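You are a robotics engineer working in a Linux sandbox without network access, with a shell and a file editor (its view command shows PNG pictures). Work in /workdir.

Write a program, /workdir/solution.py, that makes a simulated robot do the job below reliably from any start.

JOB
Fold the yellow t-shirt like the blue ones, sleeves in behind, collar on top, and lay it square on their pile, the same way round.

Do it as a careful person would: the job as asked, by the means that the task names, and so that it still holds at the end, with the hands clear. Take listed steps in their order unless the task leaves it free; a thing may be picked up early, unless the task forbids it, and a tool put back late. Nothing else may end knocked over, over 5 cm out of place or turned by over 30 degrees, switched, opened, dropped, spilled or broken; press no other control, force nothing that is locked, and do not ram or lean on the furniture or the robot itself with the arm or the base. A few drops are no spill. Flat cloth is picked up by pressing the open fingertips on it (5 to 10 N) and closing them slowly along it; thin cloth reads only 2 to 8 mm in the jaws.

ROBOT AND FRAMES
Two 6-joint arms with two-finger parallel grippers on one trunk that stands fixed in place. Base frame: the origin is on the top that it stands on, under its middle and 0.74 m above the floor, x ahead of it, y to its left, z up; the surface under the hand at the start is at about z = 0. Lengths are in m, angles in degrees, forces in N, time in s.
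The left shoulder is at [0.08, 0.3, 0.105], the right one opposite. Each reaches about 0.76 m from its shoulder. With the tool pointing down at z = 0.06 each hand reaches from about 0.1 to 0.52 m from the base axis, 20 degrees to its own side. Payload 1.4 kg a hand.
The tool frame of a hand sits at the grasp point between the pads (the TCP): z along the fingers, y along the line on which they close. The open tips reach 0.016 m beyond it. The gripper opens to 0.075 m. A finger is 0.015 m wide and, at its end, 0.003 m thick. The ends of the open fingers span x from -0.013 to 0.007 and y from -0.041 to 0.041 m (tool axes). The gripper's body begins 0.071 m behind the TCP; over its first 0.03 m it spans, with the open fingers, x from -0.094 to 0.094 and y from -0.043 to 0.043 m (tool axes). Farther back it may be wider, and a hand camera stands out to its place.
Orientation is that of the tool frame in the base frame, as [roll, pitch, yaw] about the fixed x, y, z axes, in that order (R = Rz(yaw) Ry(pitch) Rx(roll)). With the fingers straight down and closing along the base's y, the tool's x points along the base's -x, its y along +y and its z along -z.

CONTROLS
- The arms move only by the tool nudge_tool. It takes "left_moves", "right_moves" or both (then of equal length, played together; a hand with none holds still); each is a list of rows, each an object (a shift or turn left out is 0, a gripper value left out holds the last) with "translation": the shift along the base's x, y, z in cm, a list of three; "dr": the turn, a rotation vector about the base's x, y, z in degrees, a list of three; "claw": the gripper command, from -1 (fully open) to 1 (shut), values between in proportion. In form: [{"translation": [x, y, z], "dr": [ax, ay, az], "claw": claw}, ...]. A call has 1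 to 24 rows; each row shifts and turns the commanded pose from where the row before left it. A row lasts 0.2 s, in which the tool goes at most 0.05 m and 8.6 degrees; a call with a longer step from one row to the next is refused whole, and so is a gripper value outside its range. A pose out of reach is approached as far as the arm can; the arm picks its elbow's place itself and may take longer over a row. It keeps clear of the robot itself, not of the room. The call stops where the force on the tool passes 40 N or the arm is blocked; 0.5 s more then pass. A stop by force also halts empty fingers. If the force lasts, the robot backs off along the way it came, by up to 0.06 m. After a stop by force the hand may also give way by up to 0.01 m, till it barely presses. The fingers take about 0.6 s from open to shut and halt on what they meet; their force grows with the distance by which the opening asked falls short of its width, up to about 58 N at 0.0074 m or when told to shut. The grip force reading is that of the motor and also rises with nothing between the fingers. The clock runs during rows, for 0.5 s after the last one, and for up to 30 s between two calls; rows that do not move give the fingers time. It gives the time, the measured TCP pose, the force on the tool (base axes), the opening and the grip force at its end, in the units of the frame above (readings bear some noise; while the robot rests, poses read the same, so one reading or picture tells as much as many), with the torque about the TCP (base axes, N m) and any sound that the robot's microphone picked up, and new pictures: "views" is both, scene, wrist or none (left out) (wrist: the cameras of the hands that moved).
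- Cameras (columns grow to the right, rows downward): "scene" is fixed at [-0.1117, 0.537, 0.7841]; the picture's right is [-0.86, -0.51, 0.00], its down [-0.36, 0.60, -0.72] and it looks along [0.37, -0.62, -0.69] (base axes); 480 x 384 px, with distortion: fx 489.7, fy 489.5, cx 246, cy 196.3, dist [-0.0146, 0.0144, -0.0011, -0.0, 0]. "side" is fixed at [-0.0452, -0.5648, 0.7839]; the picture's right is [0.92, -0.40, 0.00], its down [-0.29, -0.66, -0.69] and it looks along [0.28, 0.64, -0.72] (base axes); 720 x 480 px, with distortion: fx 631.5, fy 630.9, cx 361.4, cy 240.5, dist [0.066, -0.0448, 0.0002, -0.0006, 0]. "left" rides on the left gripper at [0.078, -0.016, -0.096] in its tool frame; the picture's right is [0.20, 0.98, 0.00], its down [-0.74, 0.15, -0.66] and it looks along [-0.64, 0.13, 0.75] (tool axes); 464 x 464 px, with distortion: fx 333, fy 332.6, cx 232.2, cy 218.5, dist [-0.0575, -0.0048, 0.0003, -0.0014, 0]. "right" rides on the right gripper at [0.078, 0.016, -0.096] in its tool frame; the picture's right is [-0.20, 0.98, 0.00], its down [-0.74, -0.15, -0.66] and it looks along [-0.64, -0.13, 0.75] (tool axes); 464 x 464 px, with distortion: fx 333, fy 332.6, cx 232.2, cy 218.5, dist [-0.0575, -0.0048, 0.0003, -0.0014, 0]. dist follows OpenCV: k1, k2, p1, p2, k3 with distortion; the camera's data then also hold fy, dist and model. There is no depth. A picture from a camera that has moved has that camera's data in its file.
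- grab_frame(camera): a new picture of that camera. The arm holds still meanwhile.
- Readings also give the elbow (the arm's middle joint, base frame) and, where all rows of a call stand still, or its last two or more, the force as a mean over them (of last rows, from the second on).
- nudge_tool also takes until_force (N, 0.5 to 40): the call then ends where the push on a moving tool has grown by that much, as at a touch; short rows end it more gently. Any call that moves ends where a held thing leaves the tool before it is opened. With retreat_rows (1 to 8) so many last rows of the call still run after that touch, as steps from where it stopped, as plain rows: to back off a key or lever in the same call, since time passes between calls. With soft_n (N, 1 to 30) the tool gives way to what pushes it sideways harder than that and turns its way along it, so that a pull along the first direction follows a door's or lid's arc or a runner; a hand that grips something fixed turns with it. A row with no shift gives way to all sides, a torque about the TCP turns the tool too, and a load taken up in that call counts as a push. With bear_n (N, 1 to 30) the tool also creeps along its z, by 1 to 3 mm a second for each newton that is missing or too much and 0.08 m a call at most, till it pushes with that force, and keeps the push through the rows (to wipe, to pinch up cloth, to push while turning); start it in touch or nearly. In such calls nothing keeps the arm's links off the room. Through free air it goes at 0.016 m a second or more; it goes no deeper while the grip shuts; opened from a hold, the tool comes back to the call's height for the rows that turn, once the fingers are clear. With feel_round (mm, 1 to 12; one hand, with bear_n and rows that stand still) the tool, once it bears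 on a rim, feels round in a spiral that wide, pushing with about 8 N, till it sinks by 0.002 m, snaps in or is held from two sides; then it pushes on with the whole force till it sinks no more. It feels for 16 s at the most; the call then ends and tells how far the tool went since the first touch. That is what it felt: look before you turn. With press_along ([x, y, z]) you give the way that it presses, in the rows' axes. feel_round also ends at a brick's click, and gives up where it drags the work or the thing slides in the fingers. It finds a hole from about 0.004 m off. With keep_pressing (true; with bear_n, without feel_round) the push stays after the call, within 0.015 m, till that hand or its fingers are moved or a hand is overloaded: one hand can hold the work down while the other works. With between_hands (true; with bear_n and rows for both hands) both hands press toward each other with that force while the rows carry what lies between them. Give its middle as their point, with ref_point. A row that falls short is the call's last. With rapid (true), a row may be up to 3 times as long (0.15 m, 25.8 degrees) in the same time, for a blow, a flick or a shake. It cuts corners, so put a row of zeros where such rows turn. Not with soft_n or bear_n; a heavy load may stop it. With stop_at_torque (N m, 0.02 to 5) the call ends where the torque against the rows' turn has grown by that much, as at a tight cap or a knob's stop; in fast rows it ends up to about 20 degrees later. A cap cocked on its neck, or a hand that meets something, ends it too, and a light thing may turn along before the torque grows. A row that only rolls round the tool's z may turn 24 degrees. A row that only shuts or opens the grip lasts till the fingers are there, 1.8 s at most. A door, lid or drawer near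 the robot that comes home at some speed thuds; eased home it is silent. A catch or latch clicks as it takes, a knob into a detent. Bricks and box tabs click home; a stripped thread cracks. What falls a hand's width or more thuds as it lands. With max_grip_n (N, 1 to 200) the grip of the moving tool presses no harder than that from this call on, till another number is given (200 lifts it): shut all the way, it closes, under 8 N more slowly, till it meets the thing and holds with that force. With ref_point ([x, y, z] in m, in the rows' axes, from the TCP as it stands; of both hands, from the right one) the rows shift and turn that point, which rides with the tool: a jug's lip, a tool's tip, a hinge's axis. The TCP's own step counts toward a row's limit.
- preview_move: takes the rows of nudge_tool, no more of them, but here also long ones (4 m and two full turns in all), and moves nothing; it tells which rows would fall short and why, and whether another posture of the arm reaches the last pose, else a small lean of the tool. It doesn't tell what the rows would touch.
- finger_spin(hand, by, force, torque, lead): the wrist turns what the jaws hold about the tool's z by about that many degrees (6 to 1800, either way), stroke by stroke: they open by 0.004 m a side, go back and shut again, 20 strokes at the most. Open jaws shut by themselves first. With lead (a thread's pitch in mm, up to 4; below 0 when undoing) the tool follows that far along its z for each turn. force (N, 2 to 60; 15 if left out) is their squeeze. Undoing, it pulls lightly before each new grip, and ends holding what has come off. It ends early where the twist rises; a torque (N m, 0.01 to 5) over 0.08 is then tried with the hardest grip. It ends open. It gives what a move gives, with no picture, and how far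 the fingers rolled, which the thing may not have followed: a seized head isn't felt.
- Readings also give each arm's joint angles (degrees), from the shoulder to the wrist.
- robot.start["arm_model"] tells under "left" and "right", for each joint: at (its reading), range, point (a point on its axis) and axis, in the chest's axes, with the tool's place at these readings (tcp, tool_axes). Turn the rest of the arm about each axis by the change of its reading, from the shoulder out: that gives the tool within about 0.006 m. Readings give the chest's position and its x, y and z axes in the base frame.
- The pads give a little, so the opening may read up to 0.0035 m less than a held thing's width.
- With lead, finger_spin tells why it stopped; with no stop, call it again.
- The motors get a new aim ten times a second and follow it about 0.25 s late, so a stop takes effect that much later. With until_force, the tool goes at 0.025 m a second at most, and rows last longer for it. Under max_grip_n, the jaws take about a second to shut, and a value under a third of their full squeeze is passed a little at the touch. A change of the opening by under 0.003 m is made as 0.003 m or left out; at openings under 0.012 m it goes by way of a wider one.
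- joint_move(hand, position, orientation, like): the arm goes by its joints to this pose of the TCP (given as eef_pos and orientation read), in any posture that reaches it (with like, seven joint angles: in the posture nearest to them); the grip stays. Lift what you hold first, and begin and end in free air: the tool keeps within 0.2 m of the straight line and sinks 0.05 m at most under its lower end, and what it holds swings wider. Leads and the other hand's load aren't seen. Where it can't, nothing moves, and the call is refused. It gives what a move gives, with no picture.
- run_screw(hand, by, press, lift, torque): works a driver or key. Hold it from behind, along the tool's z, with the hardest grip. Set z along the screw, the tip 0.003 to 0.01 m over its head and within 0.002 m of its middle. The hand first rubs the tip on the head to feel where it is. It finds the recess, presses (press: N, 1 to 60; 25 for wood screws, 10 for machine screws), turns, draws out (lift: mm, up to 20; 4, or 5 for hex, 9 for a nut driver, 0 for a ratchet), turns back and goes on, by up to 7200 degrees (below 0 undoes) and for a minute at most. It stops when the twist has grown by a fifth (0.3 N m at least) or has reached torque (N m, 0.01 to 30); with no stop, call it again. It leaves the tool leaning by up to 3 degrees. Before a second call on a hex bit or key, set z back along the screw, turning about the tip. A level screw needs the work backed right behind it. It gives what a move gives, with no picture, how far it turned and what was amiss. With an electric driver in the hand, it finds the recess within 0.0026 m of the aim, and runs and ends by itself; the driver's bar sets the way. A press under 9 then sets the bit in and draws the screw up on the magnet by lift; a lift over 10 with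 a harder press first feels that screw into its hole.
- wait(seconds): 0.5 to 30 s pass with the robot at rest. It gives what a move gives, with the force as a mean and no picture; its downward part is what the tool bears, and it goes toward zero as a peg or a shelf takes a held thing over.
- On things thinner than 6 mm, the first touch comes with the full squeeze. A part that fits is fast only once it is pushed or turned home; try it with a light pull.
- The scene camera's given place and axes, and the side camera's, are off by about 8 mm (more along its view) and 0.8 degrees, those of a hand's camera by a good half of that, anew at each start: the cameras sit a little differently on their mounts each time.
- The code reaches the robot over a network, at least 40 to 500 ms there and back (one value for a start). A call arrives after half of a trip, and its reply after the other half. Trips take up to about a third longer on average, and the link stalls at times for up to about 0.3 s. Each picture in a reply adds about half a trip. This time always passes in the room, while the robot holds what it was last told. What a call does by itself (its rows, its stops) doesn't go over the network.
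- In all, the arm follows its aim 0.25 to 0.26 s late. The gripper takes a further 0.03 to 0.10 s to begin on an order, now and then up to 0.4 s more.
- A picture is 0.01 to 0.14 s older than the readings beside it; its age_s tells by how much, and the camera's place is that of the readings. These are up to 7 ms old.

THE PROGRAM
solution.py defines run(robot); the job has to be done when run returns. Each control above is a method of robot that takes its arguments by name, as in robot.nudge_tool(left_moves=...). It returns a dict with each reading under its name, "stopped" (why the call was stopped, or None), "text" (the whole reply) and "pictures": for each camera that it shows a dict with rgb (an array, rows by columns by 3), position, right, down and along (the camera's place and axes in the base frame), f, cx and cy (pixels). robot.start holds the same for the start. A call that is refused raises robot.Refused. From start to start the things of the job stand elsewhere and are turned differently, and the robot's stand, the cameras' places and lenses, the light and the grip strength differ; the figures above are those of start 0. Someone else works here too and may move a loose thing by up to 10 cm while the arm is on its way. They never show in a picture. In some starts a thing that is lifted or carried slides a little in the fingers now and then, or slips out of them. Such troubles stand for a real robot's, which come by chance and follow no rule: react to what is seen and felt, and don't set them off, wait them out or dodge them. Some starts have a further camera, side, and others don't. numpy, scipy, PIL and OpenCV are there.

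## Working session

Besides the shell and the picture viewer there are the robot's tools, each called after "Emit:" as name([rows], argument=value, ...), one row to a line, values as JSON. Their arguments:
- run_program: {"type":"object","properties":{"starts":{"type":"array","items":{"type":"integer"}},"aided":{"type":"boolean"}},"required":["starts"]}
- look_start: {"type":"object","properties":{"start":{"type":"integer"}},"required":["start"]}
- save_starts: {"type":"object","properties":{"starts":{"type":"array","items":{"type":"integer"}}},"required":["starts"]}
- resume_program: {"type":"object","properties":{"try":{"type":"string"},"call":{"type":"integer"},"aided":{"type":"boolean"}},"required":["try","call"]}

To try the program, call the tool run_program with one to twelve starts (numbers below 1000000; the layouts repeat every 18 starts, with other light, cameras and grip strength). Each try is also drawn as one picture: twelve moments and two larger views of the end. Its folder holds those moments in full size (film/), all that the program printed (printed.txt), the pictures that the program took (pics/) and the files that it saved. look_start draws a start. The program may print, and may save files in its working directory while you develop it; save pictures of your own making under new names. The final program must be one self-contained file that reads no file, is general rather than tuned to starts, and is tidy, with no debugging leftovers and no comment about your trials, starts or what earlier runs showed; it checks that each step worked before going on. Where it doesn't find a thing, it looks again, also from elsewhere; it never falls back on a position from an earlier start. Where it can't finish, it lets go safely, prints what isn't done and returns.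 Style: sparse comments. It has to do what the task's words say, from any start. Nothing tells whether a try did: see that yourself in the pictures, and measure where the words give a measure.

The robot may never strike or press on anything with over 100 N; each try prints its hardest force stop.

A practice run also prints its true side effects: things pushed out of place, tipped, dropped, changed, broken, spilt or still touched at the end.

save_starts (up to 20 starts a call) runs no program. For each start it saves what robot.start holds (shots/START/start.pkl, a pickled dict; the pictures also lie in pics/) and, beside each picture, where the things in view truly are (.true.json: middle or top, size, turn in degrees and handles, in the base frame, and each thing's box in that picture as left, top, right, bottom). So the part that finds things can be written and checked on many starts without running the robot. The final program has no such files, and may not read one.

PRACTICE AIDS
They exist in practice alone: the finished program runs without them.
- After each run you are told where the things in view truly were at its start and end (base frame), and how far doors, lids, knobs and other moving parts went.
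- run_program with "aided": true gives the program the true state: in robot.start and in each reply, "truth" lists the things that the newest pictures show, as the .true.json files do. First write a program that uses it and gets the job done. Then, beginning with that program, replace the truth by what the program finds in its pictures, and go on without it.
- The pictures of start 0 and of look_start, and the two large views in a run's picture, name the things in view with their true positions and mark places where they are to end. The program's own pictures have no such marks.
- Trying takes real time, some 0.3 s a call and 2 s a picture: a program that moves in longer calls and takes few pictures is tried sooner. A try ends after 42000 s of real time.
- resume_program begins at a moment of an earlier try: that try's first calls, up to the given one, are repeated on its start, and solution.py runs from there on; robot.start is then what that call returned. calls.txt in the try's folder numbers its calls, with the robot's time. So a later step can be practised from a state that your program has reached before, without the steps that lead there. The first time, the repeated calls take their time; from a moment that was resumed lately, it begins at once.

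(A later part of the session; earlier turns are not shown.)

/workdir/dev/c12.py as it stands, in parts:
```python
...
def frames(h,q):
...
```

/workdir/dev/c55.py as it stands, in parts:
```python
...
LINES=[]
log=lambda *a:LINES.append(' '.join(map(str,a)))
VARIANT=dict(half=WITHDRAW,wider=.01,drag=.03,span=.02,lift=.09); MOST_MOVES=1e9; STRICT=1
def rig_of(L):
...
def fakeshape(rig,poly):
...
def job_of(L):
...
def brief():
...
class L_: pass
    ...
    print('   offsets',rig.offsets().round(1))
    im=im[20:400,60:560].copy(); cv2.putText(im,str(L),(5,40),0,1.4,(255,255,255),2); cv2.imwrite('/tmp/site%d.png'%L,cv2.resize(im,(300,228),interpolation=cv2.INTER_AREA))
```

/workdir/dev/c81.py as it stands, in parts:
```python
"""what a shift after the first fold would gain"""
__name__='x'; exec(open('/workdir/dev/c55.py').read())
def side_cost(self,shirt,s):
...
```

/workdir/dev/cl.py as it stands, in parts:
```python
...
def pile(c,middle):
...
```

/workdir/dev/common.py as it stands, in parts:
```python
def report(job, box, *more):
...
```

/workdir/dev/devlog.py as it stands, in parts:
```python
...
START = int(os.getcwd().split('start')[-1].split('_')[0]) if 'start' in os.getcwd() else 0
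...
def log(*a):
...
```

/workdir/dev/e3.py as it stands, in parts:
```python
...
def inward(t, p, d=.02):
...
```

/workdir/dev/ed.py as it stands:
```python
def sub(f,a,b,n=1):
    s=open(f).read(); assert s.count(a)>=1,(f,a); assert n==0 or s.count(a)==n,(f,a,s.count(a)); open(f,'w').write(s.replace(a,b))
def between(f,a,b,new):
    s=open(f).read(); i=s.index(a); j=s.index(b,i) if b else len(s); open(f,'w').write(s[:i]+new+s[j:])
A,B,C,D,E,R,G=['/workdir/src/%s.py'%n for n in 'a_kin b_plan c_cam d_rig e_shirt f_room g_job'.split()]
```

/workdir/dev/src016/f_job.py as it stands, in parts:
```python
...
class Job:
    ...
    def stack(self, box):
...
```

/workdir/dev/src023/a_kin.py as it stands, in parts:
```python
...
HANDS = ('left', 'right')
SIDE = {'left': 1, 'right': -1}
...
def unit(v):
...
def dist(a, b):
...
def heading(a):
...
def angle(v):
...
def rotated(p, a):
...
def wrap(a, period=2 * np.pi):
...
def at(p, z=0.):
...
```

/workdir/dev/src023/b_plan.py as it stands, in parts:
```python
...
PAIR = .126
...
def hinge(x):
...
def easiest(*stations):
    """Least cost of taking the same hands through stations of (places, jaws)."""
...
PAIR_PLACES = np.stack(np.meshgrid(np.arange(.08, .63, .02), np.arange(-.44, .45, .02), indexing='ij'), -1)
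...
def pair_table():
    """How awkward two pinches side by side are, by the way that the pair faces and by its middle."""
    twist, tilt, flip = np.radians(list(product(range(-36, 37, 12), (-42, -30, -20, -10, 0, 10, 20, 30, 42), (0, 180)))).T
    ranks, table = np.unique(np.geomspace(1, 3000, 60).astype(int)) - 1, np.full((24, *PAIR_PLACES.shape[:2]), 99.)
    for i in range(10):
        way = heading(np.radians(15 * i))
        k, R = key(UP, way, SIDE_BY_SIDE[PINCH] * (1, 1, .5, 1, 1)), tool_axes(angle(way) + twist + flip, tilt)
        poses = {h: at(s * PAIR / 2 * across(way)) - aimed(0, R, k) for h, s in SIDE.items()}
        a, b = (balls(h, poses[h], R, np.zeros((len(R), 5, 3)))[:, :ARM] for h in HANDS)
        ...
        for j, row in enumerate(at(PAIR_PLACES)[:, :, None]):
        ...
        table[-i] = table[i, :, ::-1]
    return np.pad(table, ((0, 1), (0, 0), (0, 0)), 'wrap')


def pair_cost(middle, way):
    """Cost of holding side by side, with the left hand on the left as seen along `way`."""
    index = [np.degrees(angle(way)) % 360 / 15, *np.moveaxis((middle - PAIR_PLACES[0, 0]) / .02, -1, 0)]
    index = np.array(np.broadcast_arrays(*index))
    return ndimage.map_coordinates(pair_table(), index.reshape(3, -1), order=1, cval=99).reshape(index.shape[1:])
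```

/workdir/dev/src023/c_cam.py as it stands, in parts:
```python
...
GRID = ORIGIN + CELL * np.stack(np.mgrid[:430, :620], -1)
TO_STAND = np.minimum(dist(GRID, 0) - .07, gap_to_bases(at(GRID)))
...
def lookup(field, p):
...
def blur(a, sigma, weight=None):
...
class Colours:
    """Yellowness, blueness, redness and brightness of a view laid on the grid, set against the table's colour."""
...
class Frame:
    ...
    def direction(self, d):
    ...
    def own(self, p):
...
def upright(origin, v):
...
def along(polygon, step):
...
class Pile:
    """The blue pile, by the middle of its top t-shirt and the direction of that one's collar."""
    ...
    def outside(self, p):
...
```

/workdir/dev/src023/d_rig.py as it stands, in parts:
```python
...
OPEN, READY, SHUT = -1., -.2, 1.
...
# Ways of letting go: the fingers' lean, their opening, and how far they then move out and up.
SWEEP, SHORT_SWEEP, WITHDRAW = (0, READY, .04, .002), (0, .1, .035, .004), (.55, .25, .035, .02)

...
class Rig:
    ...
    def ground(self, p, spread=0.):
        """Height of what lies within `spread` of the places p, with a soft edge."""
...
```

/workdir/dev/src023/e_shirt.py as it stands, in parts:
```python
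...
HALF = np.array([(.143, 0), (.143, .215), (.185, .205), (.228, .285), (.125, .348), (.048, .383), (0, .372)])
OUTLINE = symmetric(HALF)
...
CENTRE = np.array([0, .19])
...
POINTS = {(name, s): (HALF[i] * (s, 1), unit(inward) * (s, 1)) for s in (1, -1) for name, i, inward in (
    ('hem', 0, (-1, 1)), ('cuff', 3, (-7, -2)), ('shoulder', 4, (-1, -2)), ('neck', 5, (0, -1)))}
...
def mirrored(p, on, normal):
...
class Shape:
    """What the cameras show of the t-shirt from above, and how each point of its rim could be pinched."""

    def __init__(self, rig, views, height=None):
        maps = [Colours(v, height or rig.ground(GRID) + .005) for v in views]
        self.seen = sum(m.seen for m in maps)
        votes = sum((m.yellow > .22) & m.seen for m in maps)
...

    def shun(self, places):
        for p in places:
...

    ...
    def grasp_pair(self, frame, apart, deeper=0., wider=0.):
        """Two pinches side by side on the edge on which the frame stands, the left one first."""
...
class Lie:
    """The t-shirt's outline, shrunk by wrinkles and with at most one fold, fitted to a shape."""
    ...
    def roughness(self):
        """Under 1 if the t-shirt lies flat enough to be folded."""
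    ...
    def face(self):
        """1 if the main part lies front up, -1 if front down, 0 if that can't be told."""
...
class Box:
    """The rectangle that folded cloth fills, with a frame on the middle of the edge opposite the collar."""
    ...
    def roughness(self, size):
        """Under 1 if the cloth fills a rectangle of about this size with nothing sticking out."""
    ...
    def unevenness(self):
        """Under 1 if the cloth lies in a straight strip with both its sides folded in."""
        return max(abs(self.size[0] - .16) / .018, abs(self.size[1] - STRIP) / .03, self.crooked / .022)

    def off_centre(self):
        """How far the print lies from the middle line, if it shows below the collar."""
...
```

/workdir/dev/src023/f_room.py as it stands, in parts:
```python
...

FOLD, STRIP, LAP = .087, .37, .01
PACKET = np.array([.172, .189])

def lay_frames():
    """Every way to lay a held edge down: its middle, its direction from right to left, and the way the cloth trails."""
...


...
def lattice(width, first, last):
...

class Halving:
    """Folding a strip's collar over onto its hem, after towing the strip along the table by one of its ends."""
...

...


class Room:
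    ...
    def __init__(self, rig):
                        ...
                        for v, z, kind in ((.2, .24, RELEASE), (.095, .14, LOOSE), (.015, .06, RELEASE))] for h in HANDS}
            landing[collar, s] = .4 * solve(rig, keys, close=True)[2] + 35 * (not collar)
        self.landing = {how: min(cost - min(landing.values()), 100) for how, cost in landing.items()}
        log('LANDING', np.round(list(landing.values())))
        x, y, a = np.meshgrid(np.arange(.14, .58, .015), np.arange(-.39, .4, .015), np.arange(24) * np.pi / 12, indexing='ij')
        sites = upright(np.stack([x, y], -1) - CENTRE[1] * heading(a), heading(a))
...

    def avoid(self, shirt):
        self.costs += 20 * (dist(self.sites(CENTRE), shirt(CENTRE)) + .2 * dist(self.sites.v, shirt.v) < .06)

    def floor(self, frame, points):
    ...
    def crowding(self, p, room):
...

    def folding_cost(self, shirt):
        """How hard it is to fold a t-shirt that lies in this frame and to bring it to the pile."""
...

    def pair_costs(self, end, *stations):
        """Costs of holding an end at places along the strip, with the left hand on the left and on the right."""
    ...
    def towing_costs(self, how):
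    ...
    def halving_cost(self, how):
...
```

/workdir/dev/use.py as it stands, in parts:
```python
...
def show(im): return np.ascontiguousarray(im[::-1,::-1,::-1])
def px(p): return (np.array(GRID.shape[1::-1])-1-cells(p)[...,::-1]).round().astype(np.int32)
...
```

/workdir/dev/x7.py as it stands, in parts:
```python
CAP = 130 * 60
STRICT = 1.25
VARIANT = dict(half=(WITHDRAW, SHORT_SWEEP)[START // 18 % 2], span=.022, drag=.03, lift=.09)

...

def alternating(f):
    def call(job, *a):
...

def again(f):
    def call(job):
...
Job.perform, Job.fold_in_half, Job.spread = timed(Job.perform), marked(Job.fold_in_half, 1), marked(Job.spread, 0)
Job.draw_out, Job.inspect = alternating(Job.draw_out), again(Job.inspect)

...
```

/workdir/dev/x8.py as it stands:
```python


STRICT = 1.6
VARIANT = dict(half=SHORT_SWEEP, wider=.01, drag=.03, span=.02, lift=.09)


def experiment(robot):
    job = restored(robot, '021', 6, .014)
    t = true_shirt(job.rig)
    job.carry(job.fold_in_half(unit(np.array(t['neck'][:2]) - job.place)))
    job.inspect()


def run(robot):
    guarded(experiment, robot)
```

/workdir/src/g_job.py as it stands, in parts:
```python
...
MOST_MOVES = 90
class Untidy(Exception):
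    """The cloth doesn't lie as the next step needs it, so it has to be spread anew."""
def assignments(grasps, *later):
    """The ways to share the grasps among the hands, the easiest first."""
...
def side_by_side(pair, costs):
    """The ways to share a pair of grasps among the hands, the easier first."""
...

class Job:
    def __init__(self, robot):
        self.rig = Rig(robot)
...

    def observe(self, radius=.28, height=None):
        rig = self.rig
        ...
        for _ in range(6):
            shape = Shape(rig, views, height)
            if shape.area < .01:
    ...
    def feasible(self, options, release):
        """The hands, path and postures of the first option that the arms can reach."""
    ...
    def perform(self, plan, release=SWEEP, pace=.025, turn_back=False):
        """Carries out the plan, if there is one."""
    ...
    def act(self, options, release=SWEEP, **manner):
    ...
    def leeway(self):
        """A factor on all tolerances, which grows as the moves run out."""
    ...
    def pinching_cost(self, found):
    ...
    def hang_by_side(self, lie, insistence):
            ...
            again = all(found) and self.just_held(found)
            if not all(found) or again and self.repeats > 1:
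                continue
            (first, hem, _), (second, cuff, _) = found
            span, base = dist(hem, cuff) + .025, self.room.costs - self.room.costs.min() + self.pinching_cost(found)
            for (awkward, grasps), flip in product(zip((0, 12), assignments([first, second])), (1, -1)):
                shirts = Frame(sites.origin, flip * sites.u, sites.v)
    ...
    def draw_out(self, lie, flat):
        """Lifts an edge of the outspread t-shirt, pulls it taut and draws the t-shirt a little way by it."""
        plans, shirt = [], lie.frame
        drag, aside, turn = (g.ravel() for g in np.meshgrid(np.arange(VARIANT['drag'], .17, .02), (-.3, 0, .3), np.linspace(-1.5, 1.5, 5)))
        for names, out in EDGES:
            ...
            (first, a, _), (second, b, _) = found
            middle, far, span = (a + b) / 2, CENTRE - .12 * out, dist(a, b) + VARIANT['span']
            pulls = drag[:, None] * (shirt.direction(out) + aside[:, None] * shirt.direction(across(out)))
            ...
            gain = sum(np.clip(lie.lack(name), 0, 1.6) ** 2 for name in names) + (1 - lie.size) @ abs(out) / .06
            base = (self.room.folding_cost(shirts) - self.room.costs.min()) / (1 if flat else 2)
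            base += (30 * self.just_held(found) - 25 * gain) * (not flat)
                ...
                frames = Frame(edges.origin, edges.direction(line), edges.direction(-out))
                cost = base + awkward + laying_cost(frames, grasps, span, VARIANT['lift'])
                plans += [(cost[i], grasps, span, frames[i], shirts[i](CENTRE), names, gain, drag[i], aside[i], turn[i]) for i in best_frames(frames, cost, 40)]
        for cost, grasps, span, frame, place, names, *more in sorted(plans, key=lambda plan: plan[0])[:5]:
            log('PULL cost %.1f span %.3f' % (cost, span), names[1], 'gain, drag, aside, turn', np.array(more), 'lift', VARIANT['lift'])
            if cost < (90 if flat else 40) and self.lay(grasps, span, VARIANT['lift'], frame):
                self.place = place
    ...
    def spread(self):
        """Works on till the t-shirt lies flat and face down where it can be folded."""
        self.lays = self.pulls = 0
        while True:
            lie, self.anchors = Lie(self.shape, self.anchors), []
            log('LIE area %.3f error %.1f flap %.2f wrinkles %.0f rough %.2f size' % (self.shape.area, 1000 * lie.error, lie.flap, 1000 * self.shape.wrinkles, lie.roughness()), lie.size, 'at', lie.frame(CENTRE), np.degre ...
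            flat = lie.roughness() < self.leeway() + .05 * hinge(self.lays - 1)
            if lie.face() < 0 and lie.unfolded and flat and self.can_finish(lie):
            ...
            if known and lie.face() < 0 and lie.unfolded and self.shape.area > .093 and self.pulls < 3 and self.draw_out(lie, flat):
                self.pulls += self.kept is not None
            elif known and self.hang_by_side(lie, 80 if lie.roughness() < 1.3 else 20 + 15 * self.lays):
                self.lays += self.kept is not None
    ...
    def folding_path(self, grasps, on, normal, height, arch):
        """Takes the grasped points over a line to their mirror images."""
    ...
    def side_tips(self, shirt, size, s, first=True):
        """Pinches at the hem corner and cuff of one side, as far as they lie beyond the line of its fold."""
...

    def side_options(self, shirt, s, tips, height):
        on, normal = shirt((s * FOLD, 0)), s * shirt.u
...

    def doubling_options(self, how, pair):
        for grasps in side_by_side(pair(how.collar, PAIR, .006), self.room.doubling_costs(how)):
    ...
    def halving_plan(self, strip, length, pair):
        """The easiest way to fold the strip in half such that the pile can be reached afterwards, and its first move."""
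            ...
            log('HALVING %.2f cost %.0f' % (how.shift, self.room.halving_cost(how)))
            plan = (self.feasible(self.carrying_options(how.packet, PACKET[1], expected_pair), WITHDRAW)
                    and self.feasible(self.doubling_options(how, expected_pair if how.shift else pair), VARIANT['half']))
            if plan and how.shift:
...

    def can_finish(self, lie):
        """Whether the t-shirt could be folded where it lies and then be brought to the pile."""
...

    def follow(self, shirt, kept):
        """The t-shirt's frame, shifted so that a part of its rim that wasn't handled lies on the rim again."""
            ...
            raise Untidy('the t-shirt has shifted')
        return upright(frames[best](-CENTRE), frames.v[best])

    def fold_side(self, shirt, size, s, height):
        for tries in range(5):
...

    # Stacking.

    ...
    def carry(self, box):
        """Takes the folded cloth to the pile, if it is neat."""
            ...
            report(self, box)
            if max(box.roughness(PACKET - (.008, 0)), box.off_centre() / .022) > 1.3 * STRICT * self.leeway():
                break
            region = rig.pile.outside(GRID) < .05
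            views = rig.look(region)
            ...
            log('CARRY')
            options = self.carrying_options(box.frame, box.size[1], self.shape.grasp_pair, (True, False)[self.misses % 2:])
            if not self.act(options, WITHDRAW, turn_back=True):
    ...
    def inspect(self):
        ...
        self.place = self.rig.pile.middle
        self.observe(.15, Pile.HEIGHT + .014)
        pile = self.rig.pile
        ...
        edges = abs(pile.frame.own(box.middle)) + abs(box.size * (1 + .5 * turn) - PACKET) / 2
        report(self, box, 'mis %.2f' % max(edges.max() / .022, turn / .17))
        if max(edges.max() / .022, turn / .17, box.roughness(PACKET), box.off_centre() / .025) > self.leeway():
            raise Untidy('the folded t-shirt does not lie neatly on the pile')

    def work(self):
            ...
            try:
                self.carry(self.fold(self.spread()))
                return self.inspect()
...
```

```bash
cd /workdir; cat > /tmp/e1.py <<'E'
exec(open('dev/ed.py').read())
# tables
sub(B,"""    return np.pad(table, ((0, 1), (0, 0), (0, 0)), 'wrap')


def pair_cost(middle, way):
    \"\"\"Cost of holding side by side, with the left hand on the left as seen along `way`.\"\"\"
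    index = [np.degrees(angle(way)) % 360 / 15, *np.moveaxis((middle - PAIR_PLACES[0, 0]) / .02, -1, 0)]
    index = np.array(np.broadcast_arrays(*index))
    return ndimage.map_coordinates(pair_table(), index.reshape(3, -1), order=1, cval=99).reshape(index.shape[1:])
""","""    return table


def tabled(table, places, p, way):
    \"\"\"Reads off a table of costs by 24 directions and a grid of places.\"\"\"
    cell = (p - places[0, 0]) / (places[1, 1] - places[0, 0])
    index = np.array(np.broadcast_arrays(np.degrees(angle(way)) % 360 / 15, cell[..., 0], cell[..., 1]))
    costs = ndimage.map_coordinates(np.vstack([table, table[:1]]), index.reshape(3, -1), order=1, cval=table.max())
    return costs.reshape(index.shape[1:])


def pair_cost(middle, way):
    \"\"\"Cost of holding side by side, with the left hand on the left as seen along `way`.\"\"\"
    return tabled(pair_table(), PAIR_PLACES, middle, way)
""")
sub(D,"SWEEP, SHORT_SWEEP, WITHDRAW = (0, READY, .04, .002), (0, .1, .035, .004), (.55, .25, .035, .02)","SWEEP, WITHDRAW = (0, READY, .04, .002), (.55, .25, .035, .02)")
# shape
sub(E,"""    def __init__(self, rig, views, height=None):
        maps = [Colours(v, height or rig.ground(GRID) + .005) for v in views]
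""","""    def __init__(self, rig, views, lift=.005, droop=.003):
        self.views, self.height = views, lift + Pile.HEIGHT * (1 - rig.pile.outside(GRID) / droop).clip(0, 1)
        maps = [Colours(v, self.height) for v in views]
""")
sub(E,"""    def shun(self, places):""","""    def seams(self):
        \"\"\"For each view, the thin dark lines on top of the cloth.\"\"\"
        for view in self.views:
            m = Colours(view, self.height + .008)
            cloth = m.seen & (m.yellow > .22) & (self.depth > .002)
            yield ((blur(m.light, 1.8, cloth) - m.light) * cloth).clip(-.02, .02)

    def shun(self, places):""")
between(E,"        return max(abs(self.size[0] - .16) / .018",None,"""        return max(abs(self.size[0] - .152) / .023, abs(self.size[1] - STRIP) / .038, self.crooked / .028)

    def collar_fault(self):
        \"\"\"Under 1 if the seam of a smooth collar shows in the middle of the far end.\"\"\"
        u, v, r = (g.reshape(-1, 1) for g in np.meshgrid(
            np.arange(-.05, .051, .002), self.size[1] - np.arange(.025, .09, .002), (.046, .052, .058)))
        arcs = np.array([self.frame((u + r * np.sin(a), v + r - r * np.cos(a))) for a in np.linspace(-1.15, 1.15, 25)])
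        scores = np.max([lookup(lines, arcs).mean(0) for lines in self.shape.seams()], 0)
        log('COLLAR %.4f u %.3f' % (scores.max(), u[scores.argmax(), 0]))
        return max(1 + (.016 - scores.max()) / .006, abs(u[scores.argmax(), 0]) / .022)
""")
# room
between(R,"FOLD, STRIP, LAP =","def lay_frames","""FOLD, STRIP, LAP, HOLDS = .083, .37, .01, .28
PACKET = np.array([.172, .189])
# Half the strip's width at the hem and at the collar, for the side folded first and for the other one.
CREASES = (.085, .082), (.083, .077)
SITES = np.stack(np.meshgrid(np.arange(.14, .58, .015), np.arange(-.39, .4, .015), indexing='ij'), -1)


""")
sub(R,"""class Halving:""","""def centred(place, v):
    return upright(place - CENTRE[1] * v, v)


def side_edge(shirt, s):
    \"\"\"The frame on the middle of a side that has been folded in, looking inward.\"\"\"
    return upright(shirt((s * FOLD, .18)), -s * shirt.u)


class Slide:
    \"\"\"Drawing the t-shirt along the table by a side that has been folded in.\"\"\"
    WAYS = list(product((.04, .08, .12, .16), (-.5, 0, .5), (-2, 0, 2)))

    def __init__(self, shirt, s, drag, aside, turn):
        self.s, self.shift, self.turn = s, drag * shirt.direction((s, aside)), drag * turn
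        self.goal = centred(shirt(CENTRE) + self.shift, rotated(shirt.v, self.turn))
        self.effort = 18 + drag * (80 + 60 * abs(aside) + 20 * abs(turn))


class Halving:""")
sub(R,"+ 35 * (not collar)","+ 35 * (collar != VARIANT['collar'])")
between(R,"        x, y, a = np.meshgrid(np.arange(.14","    def avoid","""        ways = heading(np.arange(24) * np.pi / 12)[:, None, None] + 0 * SITES
        sites, self.ahead = centred(SITES, ways), {}
        for side in (0, 1, -1):
            cost = self.next_cost(sites, side)
            self.ahead[side] = {s: (cost + self.side_holding_cost(sites, s)).clip(0, 400) for s in (1, -1) if s != side}
        cost = np.minimum(*self.folding_costs(sites))
        cost = ndimage.gaussian_filter(cost.clip(0, cost.min() + 120), (.45, .8, .8), mode=('wrap', 'nearest', 'nearest'))
        self.sites, self.costs = (part[cost < cost.min() + 70] for part in (sites, cost))

""")
between(R,"    def folding_cost(self","    def pair_costs","""    def folding_costs(self, shirt):
        \"\"\"How hard it is to fold a t-shirt that lies in this frame and to bring it to the pile, for either side first.\"\"\"
        return [self.side_cost(shirt, s) + self.rest_cost(shirt, -s) + .5 * self.floor(shirt, along(OUTLINE, .08))
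                for s in (1, -1)]

    def side_cost(self, shirt, s):
        ends = [POINTS[name, s][0] - (s * .012, 0) for name in ('hem', 'cuff')]
        places, folded = [shirt(p) for p in ends], [shirt((2 * s * FOLD - u, v)) for u, v in ends]
        cost = sum(np.minimum(self.crowding(p, .06), 15 + hinge(self.pile.outside(p) + .035) / .001) for p in places)
        cost = cost + .8 * self.floor(shirt, lattice(.2, -.03, .4)) + .3 * self.floor(shirt, along(HALF * (s, 1), .08))
        return cost + easiest((places, [shirt.u] * 2), (folded, [shirt.u] * 2))

    def next_cost(self, shirt, side):
        \"\"\"Cost of folding in the second side (for 0: of folding in half) without a slide, and of all that follows.\"\"\"
        if side:
            return self.side_cost(shirt, side) + self.rest_cost(shirt, 0)
        cost = np.min([self.halving_cost(Halving(shirt, STRIP, shift)) for shift in Halving.SHIFTS], 0)
        return cost + .5 * self.floor(shirt, lattice(.2, -.03, .4))

    def rest_cost(self, shirt, side):
        return np.min([self.next_cost(shirt, side)] + [cost for cost, _ in self.slides(shirt, side)], 0)

    def slides(self, shirt, side):
        \"\"\"The slides that may come before the next fold, each with the cost of it and of all that follows.\"\"\"
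        for s, table in self.ahead[side].items():
            holding = self.side_holding_cost(shirt, s)
            for how in (Slide(shirt, s, *way) for way in Slide.WAYS):
                yield holding + how.effort + tabled(table, SITES, how.goal(CENTRE), how.goal.v), how

    def side_holding_cost(self, shirt, s):
        places = [side_edge(shirt, s)((u, .01)) for u in (-HOLDS / 2, HOLDS / 2)]
        return easiest((places, [shirt.u] * 2)) + sum(self.crowding(p, .06) for p in places)

""")
# job
sub(G,"def observe(self, radius=.28, height=None):","def observe(self, radius=.28, *heights):")
sub(G,"Shape(rig, views, height)","Shape(rig, views, *heights)",2)
sub(G,"again and self.repeats > 1:","again and self.repeats:")
sub(G,"self.room.costs - self.room.costs.min() + self.pinching_cost(found)\n            for (awk","self.room.costs - self.room.costs.min() + self.pinching_cost(found) + 15 * again\n            for (awk")
sub(G,"np.arange(VARIANT['drag'], .17, .02)","np.arange(.03, .17, .02)")
sub(G,"dist(a, b) + VARIANT['span']","dist(a, b) + .022")
sub(G,", 'lift', VARIANT['lift'])",")")
sub(G,"VARIANT['lift']",".14",2)
sub(G,"(self.room.folding_cost(shirts) - self.room.costs.min())","(np.minimum(*self.room.folding_costs(shirts)) - self.room.costs.min())")
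sub(G,"if cost < (90 if flat else 40) and","if cost < (90 if flat else 65 if lie.roughness() < 1.7 else 40) and")
between(G,"        self.lays = self.pulls = 0\n        while True:","            log('LIE area","""        self.lays, self.pulls, roughness = 0, 0, np.inf
        while True:
            lie, self.anchors = Lie(self.shape, self.anchors), []
""")
between(G,"            flat = lie.roughness() <","                self.pulls += ","""            roughness, before = lie.roughness(), roughness
            flat, known = roughness < self.leeway() + .05 * hinge(self.lays - 1), lie.known and self.lays < 6
            outspread = lie.face() < 0 and lie.unfolded and self.shape.area > .093
            first = outspread and flat and self.first_side(lie)
            if first:
                return lie, first
            if known and outspread and self.pulls < (5 if roughness < before else 3) and self.draw_out(lie, flat):
""")
sub(G,"80 if lie.roughness() < 1.3 else","80 if roughness < 1.3 else")
between(G,"    def side_options(","    def doubling_options","""    def side_options(self, shirt, s, tips, second):
        hem, collar = CREASES[second]
        on, normal = shirt((s * hem, 0)), unit(shirt.direction((s * STRIP, hem - collar)))
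        ends = [mirrored(g.held, on, normal) for g in tips], [mirrored(g.inward, 0, normal) for g in tips]
        return ((hands, self.folding_path(hands, on, normal, .011 + .007 * second, .9)) for hands in assignments(tips, ends))

    def towing_options(self, how, pair):
        for grasps in side_by_side(pair(how.towed, PAIR), self.room.towing_costs(how)):
            yield grasps, sliding_path(grasps, -abs(how.shift) * how.towed.v, 0, how.towed.origin)

""")
sub(G,"""class Job:
""","""def sliding_path(grasps, shift, turn, pivot):
    return [{h: (at(pivot + t * shift + rotated(g.pinched - pivot, t * turn), z), rotated(g.inward, t * turn))
             for h, g in grasps.items()} for t, z in zip((.25, .5, .75, 1), (.022, .022, .022, .012))]


class Job:
""")
sub(G,"VARIANT['half']","WITHDRAW",0)
between(G,"    def can_finish(","    def follow(","""    def first_side(self, lie):
        \"\"\"The side to fold in first, best the one last held; 0 if the t-shirt can't be folded from where it lies.\"\"\"
        shirt = lie.frame
        held = min((1, -1), key=lambda s: min((dist(shirt((s * .15, .15)), p) for p in self.released), default=0))
        log('FOLDING COST', np.round(self.room.folding_costs(shirt)), 'held', held, 'best %.0f' % self.room.costs.min())
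        for cost, s in sorted((cost + 8 * (s != held), s) for cost, s in zip(self.room.folding_costs(shirt), (1, -1))):
            tips = self.side_tips(shirt, lie.size, s)
            if cost < self.room.costs.min() + 55 + 15 * self.lays and len(tips) == 2:
                if self.feasible(self.side_options(shirt, s, tips, False), SWEEP):
                    return s
        self.room.avoid(shirt)
        return 0

    def slide(self, shirt, side, limit):
        \"\"\"Draws the t-shirt to where the next fold costs less than the limit. Gives its new frame, or None.\"\"\"
        for cost, how in sorted(self.room.slides(shirt, side), key=lambda option: option[0])[:6]:
            log('SLIDE cost %.0f limit %.0f side %d by %d' % (cost, limit, side, how.s), shirt.own(shirt.origin + how.shift), 'turn %.2f' % how.turn)
            if cost < limit and (side or all(self.halving_plan(how.goal, STRIP, expected_pair))):
                pair = self.shape.grasp_pair(side_edge(shirt, how.s), HOLDS)
                ends = [how.goal(shirt.own(g.held)) for g in pair], [how.goal.u] * 2
                options = ((hands, sliding_path(hands, how.shift, how.turn, shirt(CENTRE))) for hands in assignments(pair, ends))
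                if self.act(options, WITHDRAW, turn_back=True):
                    log('SLID')
                    shirt = how.goal if self.kept == HANDS else shirt
                    self.place = shirt(CENTRE)
                    return shirt
        return None

""")
sub(G,"        return upright(frames[best](-CENTRE), frames.v[best])","        return centred(frames.origin[best], frames.v[best])")
between(G,"    def fold_side(","    # Stacking.","""    def fold_side(self, shirt, size, s, second):
        folds = 0
        for tries in range(7):
            tips, rim = self.side_tips(shirt, size, s, not folds), shirt.own(self.shape.rim[::5])
            if not tips:
                return shirt
            log('FOLD SIDE', s, [shirt.own(g.edge) for g in tips])
            free = second and not folds and tries < 4
            slid = free and self.slide(shirt, s, self.room.next_cost(shirt, s) - 25 * tries)
            if not slid and folds < 4 and self.act(self.side_options(shirt, s, tips, second)):
                folds += self.kept is not None
            elif not (slid := slid or free and self.slide(shirt, s, 250)):
                break
            self.observe(.26, .008)
            shirt = self.follow(slid or shirt, rim[s * rim[:, 0] < (1 if slid else .05)])
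        raise Untidy('a side is not folded in')

    def fold_in_half(self, way):
        for tries in range(7):
            box = Box(self.shape, way)
            log('BOX', box.size, 'filled %.2f jut %.3f crooked %.3f wrinkles %.0f' % (box.filled, box.jut, box.crooked, 1000 * self.shape.wrinkles), 'rough %.2f' % box.unevenness())
            if box.size[1] < .3:
                return Box(self.shape, -box.way)
            if box.unevenness() > self.leeway():
                break
            if not (self.slide(box.frame, 0, self.room.next_cost(box.frame, 0) - 25 * tries) or self.halve(box)
                    or self.slide(box.frame, 0, 250)):
                break
            self.observe(.18, .014)
            way = box.way
        raise Untidy('the t-shirt is not folded in half')

    def halve(self, box):
        \"\"\"Folds the strip in half, or tows it to where that can be done.\"\"\"
        how, plan = self.halving_plan(box.frame, box.size[1], self.shape.grasp_pair)
        if not self.perform(plan, WITHDRAW, turn_back=True):
            return False
        log('TOW' if how.shift else 'HALF')
        if self.kept:
            self.place = box.middle + how.shift * box.way if how.shift else how.packet((0, PACKET[1] / 2))
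        return True

    def fold(self, lie, first):
        shirt = self.fold_side(lie.frame, lie.size, first, False)
        shirt = self.fold_side(shirt, lie.size, -first, True)
        return self.fold_in_half(shirt.v)

""")
sub(G,"self.carry(self.fold(self.spread()))","self.carry(self.fold(*self.spread()))")
sub(G,"""            if max(box.roughness(PACKET - (.008, 0)), box.off_centre() / .022) > 1.3 * STRICT * self.leeway():
                break
""","""            if box.roughness(PACKET - (.016, 0)) > 1.6 * self.leeway():
                break
            smooth = box.collar_fault() < self.leeway() and not self.misses % 2
""")
sub(G,"self.shape.grasp_pair, (True, False)[self.misses % 2:])","self.shape.grasp_pair, (False, True)[:1 + smooth])")
sub(G,"self.observe(.15, Pile.HEIGHT + .014)","self.observe(.15, .01, .066)")
sub(G,"""        report(self, box, 'mis %.2f' % max(edges.max() / .022, turn / .17))
        if max(edges.max() / .022, turn / .17, box.roughness(PACKET), box.off_centre() / .025) > self.leeway():
""","""        faults = (edges.max() / .022, turn / .17, pile.outside(self.shape.rim).max() / .022, box.roughness(PACKET),
                  box.collar_fault())
        report(self, box, 'mis %.2f' % max(faults), np.round(faults, 2))
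        if max(faults) > self.leeway():
""")
E
python3 /tmp/e1.py && grep -n "STRICT\|VARIANT\|off_centre\|can_finish\|folding_cost(" src/*.py | cut -c1-160
```

```text
src/f_room.py:107:            landing[collar, s] = .4 * solve(rig, keys, close=True)[2] + 35 * (collar != VARIANT['collar'])
```

```bash
cd /workdir; cat > /tmp/e2.py <<'E'
exec(open('dev/ed.py').read())
between(G,"    def fold_side(","    def fold(self","""    def fold_side(self, shirt, size, s, second):
        folds = 0
        for tries in range(7):
            tips, rim = self.side_tips(shirt, size, s, not folds), shirt.own(self.shape.rim[::5])
            if not tips:
                return shirt
            log('FOLD SIDE', s, [shirt.own(g.edge) for g in tips])
            plan = self.feasible(self.side_options(shirt, s, tips, second), SWEEP) if folds < 4 else None
            slid = second and not folds and self.slide(shirt, s, self.room.next_cost(shirt, s) - 25 * tries if plan else 250)
            if not slid:
                if not self.perform(plan):
                    break
                folds, rim = folds + (self.kept is not None), rim[s * rim[:, 0] < .05]
            self.observe(.26, .008)
            shirt = self.follow(slid or shirt, rim)
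        raise Untidy('a side is not folded in')

    def fold_in_half(self, way):
        for tries in range(7):
            box = Box(self.shape, way)
            log('BOX', box.size, 'filled %.2f jut %.3f crooked %.3f wrinkles %.0f' % (box.filled, box.jut, box.crooked, 1000 * self.shape.wrinkles), 'rough %.2f' % box.unevenness())
            if box.size[1] < .3:
                return Box(self.shape, -box.way)
            if box.unevenness() > self.leeway():
                break
            how, plan = self.halving_plan(box.frame, box.size[1], self.shape.grasp_pair)
            slid = self.slide(box.frame, 0, self.room.halving_cost(how) - 25 * tries if plan else 250)
            if not slid:
                if not self.perform(plan, WITHDRAW, turn_back=True):
                    break
                log('TOW' if how.shift else 'HALF')
                if self.kept:
                    self.place = box.middle + how.shift * box.way if how.shift else how.packet((0, PACKET[1] / 2))
            way = (slid or box.frame).v
            self.observe(.18, .014)
        raise Untidy('the t-shirt is not folded in half')

""")
s=open('dev/x7.py').read()
s=s.replace("STRICT = 1.25\n","").replace("VARIANT = dict(half=(WITHDRAW, SHORT_SWEEP)[START // 18 % 2], span=.022, drag=.03, lift=.09)","VARIANT = dict(collar=bool(START // 18 % 2))")
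i=s.index('def alternating'); j=s.index('def again'); s=s[:i]+s[j:]
s=s.replace("Job.draw_out, Job.inspect = alternating(Job.draw_out), again(Job.inspect)","Job.inspect = again(Job.inspect)")
open('dev/x8.py','w').write(s)
s=open('dev/c55.py').read()
s=s.replace("VARIANT=dict(half=WITHDRAW,wider=.01,drag=.03,span=.02,lift=.09); MOST_MOVES=1e9; STRICT=1","VARIANT=dict(collar=bool(int(os.environ.get('COLLAR',0)))); MOST_MOVES=1e9")
open('dev/c55.py','w').write(s)
E
python3 /tmp/e2.py; cat dev/fake3.py; cat dev/use.py | head -60
```

```text
"""Stand-in with an origami cloth, to catch crashes and bad plans before a slow try."""
import sys,os,pickle,json,time,glob,numpy as np
st=int(sys.argv[1]); os.makedirs(f'/tmp/f_start{st}',exist_ok=True); os.chdir(f'/tmp/f_start{st}')
for f in glob.glob('*'): os.remove(f)
exec(compile(open('/workdir/solution.py').read(),'/workdir/solution.py','exec'))
L=st%18; FAULT=float(sys.argv[2]) if len(sys.argv)>2 else 0
def truth(s):
    T={}
    for c in ('side','scene'):
        for t in json.load(open(f'/workdir/shots/{s}/pics/000_{c}.true.json'))['things']: T[(t['name'],tuple(t['centre']))]=t
    return list(T.values())
class Fake:
    class Refused(Exception): pass
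    def __init__(s):
        s.start=pickle.load(open(f'/workdir/shots/{L}/start.pkl','rb')); s.st=dict(s.start); s.T=truth(L)
        s.rng=rng=np.random.default_rng(st); n=blur(rng.normal(size=GRID.shape[:2]),2.5)*.8
        table=(GRID[...,0]<.64)&(abs(GRID[...,1])<.42)
        for f in glob.glob('/workdir/runs/01[23]*/step0.pkl'):
            if int(f.split('start')[1].split('/')[0].split('_')[0])%18==L: table=depth_in(np.unpackbits(pickle.load(open(f,'rb'))['table'])[:table.size].reshape(table.shape)>0)>-.01
        s.tex=np.clip(np.array([200,150,95.])*np.exp(n)[...,None],0,255).astype(np.uint8); s.tex[~table]=(120,115,110)
        p=max([t for t in s.T if 'blue' in t['name']],key=lambda t:t['centre'][2]); s.w=w=heading(np.radians(p['yaw']+90)); s.pc=np.array(p['centre'][:2]); d=GRID-s.pc
        s.top=0*s.tex; s.top[(abs(d@w)<.092)&(abs(d@across(w))<.082)]=(90,115,160); s.top[(abs(dist(d,w*.09)-.05)<.004)&(d@w<.092)]=(50,65,100)
        s.y=dict(next(t for t in s.T if 'yellow' in t['name']))
        s.M=GRID[fill(OUTLINE-CENTRE+SHEET)]-SHEET+CENTRE; s.X=np.array(s.y['centre'][:2])+rotated((s.M-CENTRE)*.5,rng.uniform(0,7)); s.up=0*s.M[:,0]-1; s.z=0*s.up; s.onpile=False
        s.pose={h:forward(h,np.delete(s.start[h+'_joint angles'],2))[:2] for h in HANDS}; s.p0=dict(s.pose); s.claw={h:-1 for h in HANDS}; s.trail=[]; s.held={}
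        s.start=s.reply(list(s.start['pictures']))
    def reply(s,cams):
        r=dict(s.st,stopped=None,text='',pictures={},truth=[s.y])
        for h in HANDS:
            p,R=s.pose[h]; r[h+'_joint angles']=np.insert(inverse(h,p,R),2,0).tolist(); r[h+'_eef_pos']=p.tolist(); r[h+'_opening']=max(.003*(h in s.held),(1-s.claw[h])*.0375)
        if not cams: return r
        tex=s.tex.copy(); top=s.top.copy(); o=np.argsort(s.z,kind='stable'); col=np.where(((abs(s.M-PRINT)<(.033,.01)).all(1)&(s.up>0))[:,None],(200,60,45),(190,145,42))[o]
        for a,b in product((0,1),(0,1)):
            i=np.floor(cells(s.X[o])).astype(int)+(a,b); i=i.clip(0,(429,619)); tex[i[:,0],i[:,1]]=col; k=s.top[i[:,0],i[:,1]].any(-1)|s.onpile; top[i[k,0],i[k,1]]=col[k]
        for c in cams:
            pic=dict(s.st['pictures'][c],dist=np.zeros(5))
            if c in HANDS:
                (p,R),(p0,R0)=s.pose[c],s.p0[c]; pic['position']=p+R@R0.T@(np.array(pic['position'])-p0)
                for k in ('right','down','along'): pic[k]=R@R0.T@pic[k]
            v,u=np.indices(pic['rgb'].shape[:2]); d=np.stack([(u-pic['cx'])/pic['f'],(v-pic['cy'])/pic['fy'],0*u+1],-1)@np.array([pic[k] for k in('right','down','along')])
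            im=[]
            for t,z in ((tex,0.002),(top,.04)):
                P=cells(pic['position']-d*(pic['position'][2]-z)/np.minimum(d[...,2:],-.01)).astype(np.float32); im.append(cv2.remap(t,P[...,1],P[...,0],int(z<.01)))
            pic['rgb']=np.where(im[1].any(-1,keepdims=True),im[1],im[0]); r['pictures'][c]=pic
        return r
    def tip(s,h): return s.pose[h][0]+s.pose[h][1]@TIP
    def preview_move(s,**kw): return dict(text='every row is in reach')
    def joint_move(s,**kw): return s.reply([])
    def wait(s,**kw): return s.reply([])
    def nudge_tool(s,views='none',**kw):
        n=len(kw.get('left_moves') or kw['right_moves']); assert n<=24; worst=1; wq=0
        for i in range(n):
            for h in HANDS:
                if h+'_moves' not in kw: continue
                r=kw[h+'_moves'][i]; d=np.array(r['translation'])/100; w=np.array(r['dr']); assert dist(d,0)<=.05 and dist(w,0)<=8.6
                p,R=s.pose[h]; s.pose[h]=p+d,Rot.from_rotvec(w,degrees=True).as_matrix()@R
                if r['claw']>.97>=s.claw[h]:
                    e=dist(s.X,s.tip(h)[:2])
                    if e.min()<.015 and s.rng.random()>FAULT:
                        k=np.nonzero(e<e.min()+.003)[0]; s.held[h]=k[s.z[k].argmax()],s.tip(h)[:2],s.pose[h][1][:2,1]
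                if s.onpile and r['claw']<-.9 and max(s.tip(h)[2],(p+R@TIP)[2])<.052 and dist(s.tip(h)[:2],s.pc)<.08:
                    s.X=s.tip(h)[:2]+rotated(s.X-(p+R@TIP)[:2],wrap(angle(s.pose[h][1][:2,1])-angle(R[:2,1])))
                s.claw[h]=r['claw']
            q=np.concatenate([inverse(h,*s.pose[h]) for h in HANDS]); c=clearance(type('R',(),{'offsets':staticmethod(lambda:0)}),q); wq=(i,n,q.round().astype(int),list(s.held)) if c<worst else wq; worst=min(worst,c)
            if s.held:
                s.trail.append(np.mean([s.tip(h) for h in s.held],0))
                if all(s.claw[h]<=.9 for h in s.held): s.dropped(np.array(s.trail)); s.trail=[]; s.held={}
        if worst<.003: print('FAKE tight',round(s.st['clock']),worst.round(3),*wq)
        s.st['clock']+=.2*n+.9
        return s.reply(HANDS if views!='none' else [])
    def dropped(s,T):
        hs=list(s.held); K=[s.held[h][0] for h in hs]; P=np.array([s.tip(h)[:2] for h in hs]); P0=np.array([s.held[h][1] for h in hs])
        if T[:,2].max()<.085 and s.onpile: s.X=s.X+(P-P0).mean(0); return
        if dist(P,P0).max()<.02 and T[:,2].max()<.08: return
        if len(hs)==2 and dist(*P)<.16 and T[:,2].max()<.066: s.X=s.X+(P-P0).mean(0); return
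        V=unit(T[np.nonzero(T[:,2]>T[-1,2]+.06)[0][-1] if T[:,2].max()>T[-1,2]+.06 else 0,:2]-P.mean(0))
        if len(hs)==2 and dist(*P)<.16 and .215<T[:,2].max()<.31:
            l0,l1=unit(P0[1]-P0[0]),unit(P[1]-P[0]); c0=np.sign(across(l0)@(s.X.mean(0)-P0.mean(0))); c1=np.sign(across(l1)@V); d=s.X-P0.mean(0)
            s.X=P.mean(0)+rotated(np.outer(d@l0,l1)+np.outer(d@across(l0)*c0+.002,across(l1)*c1),s.rng.normal()*.04); s.onpile=dist(P.mean(0),s.pc)<.14
            if c0!=c1: s.up*=-1; s.z*=-1
        elif T[:,2].max()<.21:
            if len(hs)==2:
                m=(P+P0)/2; n=across(unit(m[1]-m[0])) if dist(*m)>.2 else unit((P0-P).sum(0)); n=n*np.sign(n@(P0-P).sum(0))
            else: n=unit(P0[0]-P[0])
            e=(s.X-(P+P0).mean(0)/2)@n; k=e>0; s.X=s.X-2*np.outer(e*k,n); s.up[k]*=-1; s.z[k]=2*s.z.max()+1-s.z[k]
        elif len(hs)==1:
            d=s.M-s.M[K[0]]; a=wrap(angle(d)-angle(CENTRE-s.M[K[0]])); r=dist(d,0); b=np.arcsin(np.sin(a*7))*.13
            s.X=P[0]+np.outer(r*np.cos(b),V)+np.outer(r*np.sin(b),across(V)); s.up=0*r-1; s.z=0*r; s.onpile=False
        else:
            A,B=s.M[K]; l=unit(B-A); U=unit(P[1]-P[0]); W=across(U)*np.sign(across(U)@V); d=s.M-(A+B)/2; b=d@across(l)
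            s.X=P.mean(0)+np.outer(d@l,U)+np.outer(abs(b),W); s.up=np.sign(b)*np.sign(across(U)@V); s.z=np.sign(b)*s.rng.choice((1,-1))+1.; s.onpile=False
            if abs(dist(A,B)-dist(*P))>.03: print('FAKE span',dist(A,B).round(3),dist(*P).round(3))
    def grab_frame(s,camera): return s.reply([camera])
t=time.time(); f=Fake(); run(f); d=f.X-f.pc; k=dist(f.M,(0,.35)).argmin()
print('START',st,'clock %.0f cpu %.0f'%(f.st['clock'],time.time()-t),'u',np.percentile(d@across(f.w),(0,100)).round(3),'v',np.percentile(d@f.w,(0,100)).round(3),'collar',(d[k]@np.array([across(f.w),f.w]).T).round(3),'up',f.up[k],'top',f.z[k]==f.z.max())
import glob,sys,pickle,json,time,os
for f in sorted(glob.glob('/workdir/src/[a-y]*.py')): exec(compile(open(f).read(),f,'exec'))
sys.path.insert(0,'/workdir/dev')
from mont import mont
np.set_printoptions(suppress=True,linewidth=190,precision=3)
def show(im): return np.ascontiguousarray(im[::-1,::-1,::-1])
def px(p): return (np.array(GRID.shape[1::-1])-1-cells(p)[...,::-1]).round().astype(np.int32)
def edge(im,mask,col):
    cv2.drawContours(im,cv2.findContours(np.ascontiguousarray(mask[::-1,::-1]).astype(np.uint8),cv2.RETR_LIST,cv2.CHAIN_APPROX_NONE)[0],-1,col,1)
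def truth(s):
    T={}
    for c in ('side','scene','left','right'):
        try:
            for t in json.load(open(f'/workdir/shots/{s}/pics/000_{c}.true.json'))['things']: T[(t['name'],tuple(t['centre']))]=t
        except Exception: pass
    return list(T.values())
def true_pile(s): return max([t for t in truth(s) if 'blue' in t['name']],key=lambda t:t['centre'][2])
def undump(f):
    d=pickle.load(open(f,'rb')); V=[]
    for x in d['views']:
        v=View.__new__(View); v.__dict__.update(x); v.rgb=cv2.imdecode(x['rgb'],1); v.open=np.unpackbits(x['open'])[:v.rgb[...,0].size].reshape(v.rgb.shape[:2]); V.append(v)
        if v.name in HANDS: v.backlash=backlash(v.name,v.joints)
    rig=Rig.__new__(Rig); rig.errors=d['errors']; rig.table=np.unpackbits(d['table'])[:GRID[...,0].size].reshape(GRID.shape[:2])>0
    rig.pile=Pile.__new__(Pile); rig.pile.middle,rig.pile.way=d['pile'][:2]; rig.pile.frame=upright(*d['pile'][:2])
    rig.clutter=np.unpackbits(d['clutter'])[:rig.table.size].reshape(rig.table.shape)>0 if 'clutter' in d else rig.table&False
    return rig,V,d
def fused(V,z):
    o=[v.overhead(z) for v in V]; w=[(cv2.distanceTransform(m.astype(np.uint8),2,3).clip(0,8)*(-unit(at(GRID)-v.eye)[...,2])**12)[...,None]**2 for (a,m),v in zip(o,V)]
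    g=[110/np.median(a[m][:,1]) for a,m in o]
    return np.clip(sum(a*k*x for (a,m),k,x in zip(o,w,g))/(sum(w)+1e-12),0,255).astype(np.uint8)
def crop(im,c,r=.29):
    x,y=px(np.array(c)); n=int(r/CELL); im=np.pad(im,((n,n),(n,n),(0,0))); return np.ascontiguousarray(im[y:y+2*n,x:x+2*n])
def mark(im,t):
    if t:
        for p,col in zip(t['own_corners']+[t['neck']],[(0,0,255),(0,0,255),(255,0,0),(255,0,0),(0,160,0)]): cv2.circle(im,tuple(px(np.array(p)).tolist()),3,col,-1)
```

```bash
cd /workdir; cat > /tmp/e3.py <<'E'
exec(open('dev/ed.py').read())
F='dev/fake3.py'
sub(F,"        if len(hs)==2 and dist(*P)<.16 and T[:,2].max()<.066: s.X=s.X+(P-P0).mean(0); return\n","""        if len(hs)==2 and (T[:,2].max()<.066 or dist(*P)>.2 and T[:,2].max()<.23 and (P-P0).mean(0)@(P0.mean(0)-s.X.mean(0))>0):
            s.X=P.mean(0)+rotated(s.X-P0.mean(0),wrap(angle(P[1]-P[0])-angle(P0[1]-P0[0]))); return
""")
sub(F,"(190,145,42))[o]","(190,145,42)); col[(abs(dist(s.M,(0,.372))-.052)<.002)&(s.up>0)]=(140,105,30); col=col[o]")
E
python3 /tmp/e3.py; cat > dev/c84.py <<'E'
"""Plan-only test of the whole folding from the best sites (perturbed)."""
__name__='x'; exec(open('/workdir/dev/c55.py').read())
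def poly(F,sides): return [F((np.clip(p[0],-FOLD if -1 in sides else -1,FOLD if 1 in sides else 1),p[1])) for p in OUTLINE]
for L in map(int,sys.argv[1:]):
    t=time.time(); job=job_of(L); rig,room=job.rig,job.room; out=['L%d min %.0f n<+20 %d n<+40 %d %.0fs'%(L,room.costs.min(),(room.costs<room.costs.min()+20).sum(),(room.costs<room.costs.min()+40).sum(),time.time()-t)]; LINES.clear()
    im=np.full((*GRID.shape[:2],3),40,np.uint8); im[rig.table]=(70,95,130); im[TO_STAND<0]=0; im[rig.clutter]=(0,120,0); im[rig.pile.outside(GRID)<0]=(160,110,70); im=show(im[...,::-1]); P=rig.pile
    cv2.arrowedLine(im,tuple(px(P.middle).tolist()),tuple(px(P.middle+.08*P.way).tolist()),(255,255,255),3)
    rng=np.random.default_rng(L); F0=room.sites[room.costs.argmin()]
    for n in range(int(os.environ.get('N',3))):
        t=time.time(); F=centred(F0(CENTRE)+rng.normal(size=2)*.025*(n>0),rotated(F0.v,rng.normal()*.2*(n>0)))
        def draw(F,sides,col):
            job.shape=fakeshape(rig,poly(F,sides))
            if n==0: cv2.polylines(im,[px(np.array(poly(F,sides)))],True,col,2)
        draw(F,(),(0,220,255)); lie=L_(); lie.frame=F; lie.size=np.ones(2); c=np.min(room.folding_costs(F)); s=job.first_side(lie); o='%.0f '%c
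        if s:
            draw(F,(s,),(0,220,255))
            for tries in range(3):
                tips=job.side_tips(F,lie.size,-s); plan=job.feasible(job.side_options(F,-s,tips,True),SWEEP); G=job.slide(F,-s,room.next_cost(F,-s)-25*tries if plan else 250)
                if not G: break
                o+='slide%.0f '%(100*dist(G(CENTRE),F(CENTRE))); F=G; draw(F,(s,),(0,255,0))
            o+='side2 ' if plan else 'NO SIDE2 '
            if plan:
                for tries in range(3):
                    job.shape=fakeshape(rig,poly(F,(1,-1))); how,plan=job.halving_plan(F,STRIP,job.shape.grasp_pair); G=job.slide(F,0,room.halving_cost(how)-25*tries if plan else 250)
                    if not G: break
                    o+='slide%.0f '%(100*dist(G(CENTRE),F(CENTRE))); F=G; draw(F,(1,-1),(255,255,255))
                o+='half %.2f/%.0f'%(how.shift,room.halving_cost(how)) if plan else 'NO HALF'
                if plan and n==0: cv2.polylines(im,[px(np.array([how.packet(p) for p in ((-.08,0),(.08,0),(.08,.19),(-.08,.19))]))],True,(0,0,255),2)
        else: o+='NO FIRST'
        out.append(o+' (%d!)'%brief().count('!'))
    print(' | '.join(out),flush=True)
    im=im[20:400,60:560].copy(); cv2.putText(im,str(L),(5,40),0,1.4,(255,255,255),2); cv2.imwrite('/tmp/site%d.png'%L,cv2.resize(im,(300,228),interpolation=cv2.INTER_AREA))
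E
export OMP_NUM_THREADS=1 OPENBLAS_NUM_THREADS=1; time (python3 dev/c84.py 0 2 3 4 5 6 7 8 9 > /tmp/o1 2>&1 & python3 dev/c84.py 11 12 1 10 13 14 15 16 17 > /tmp/o2 2>&1; wait); cat /tmp/o1 /tmp/o2; python3 dev/mont.py v/a.png 5 228 $(for i in $(seq 0 17); do echo /tmp/site$i.png; done)
```

```text
Still running in the background as job /tmp/bash_jobs.1000/b4466ace0a30 (pid 17130).
```

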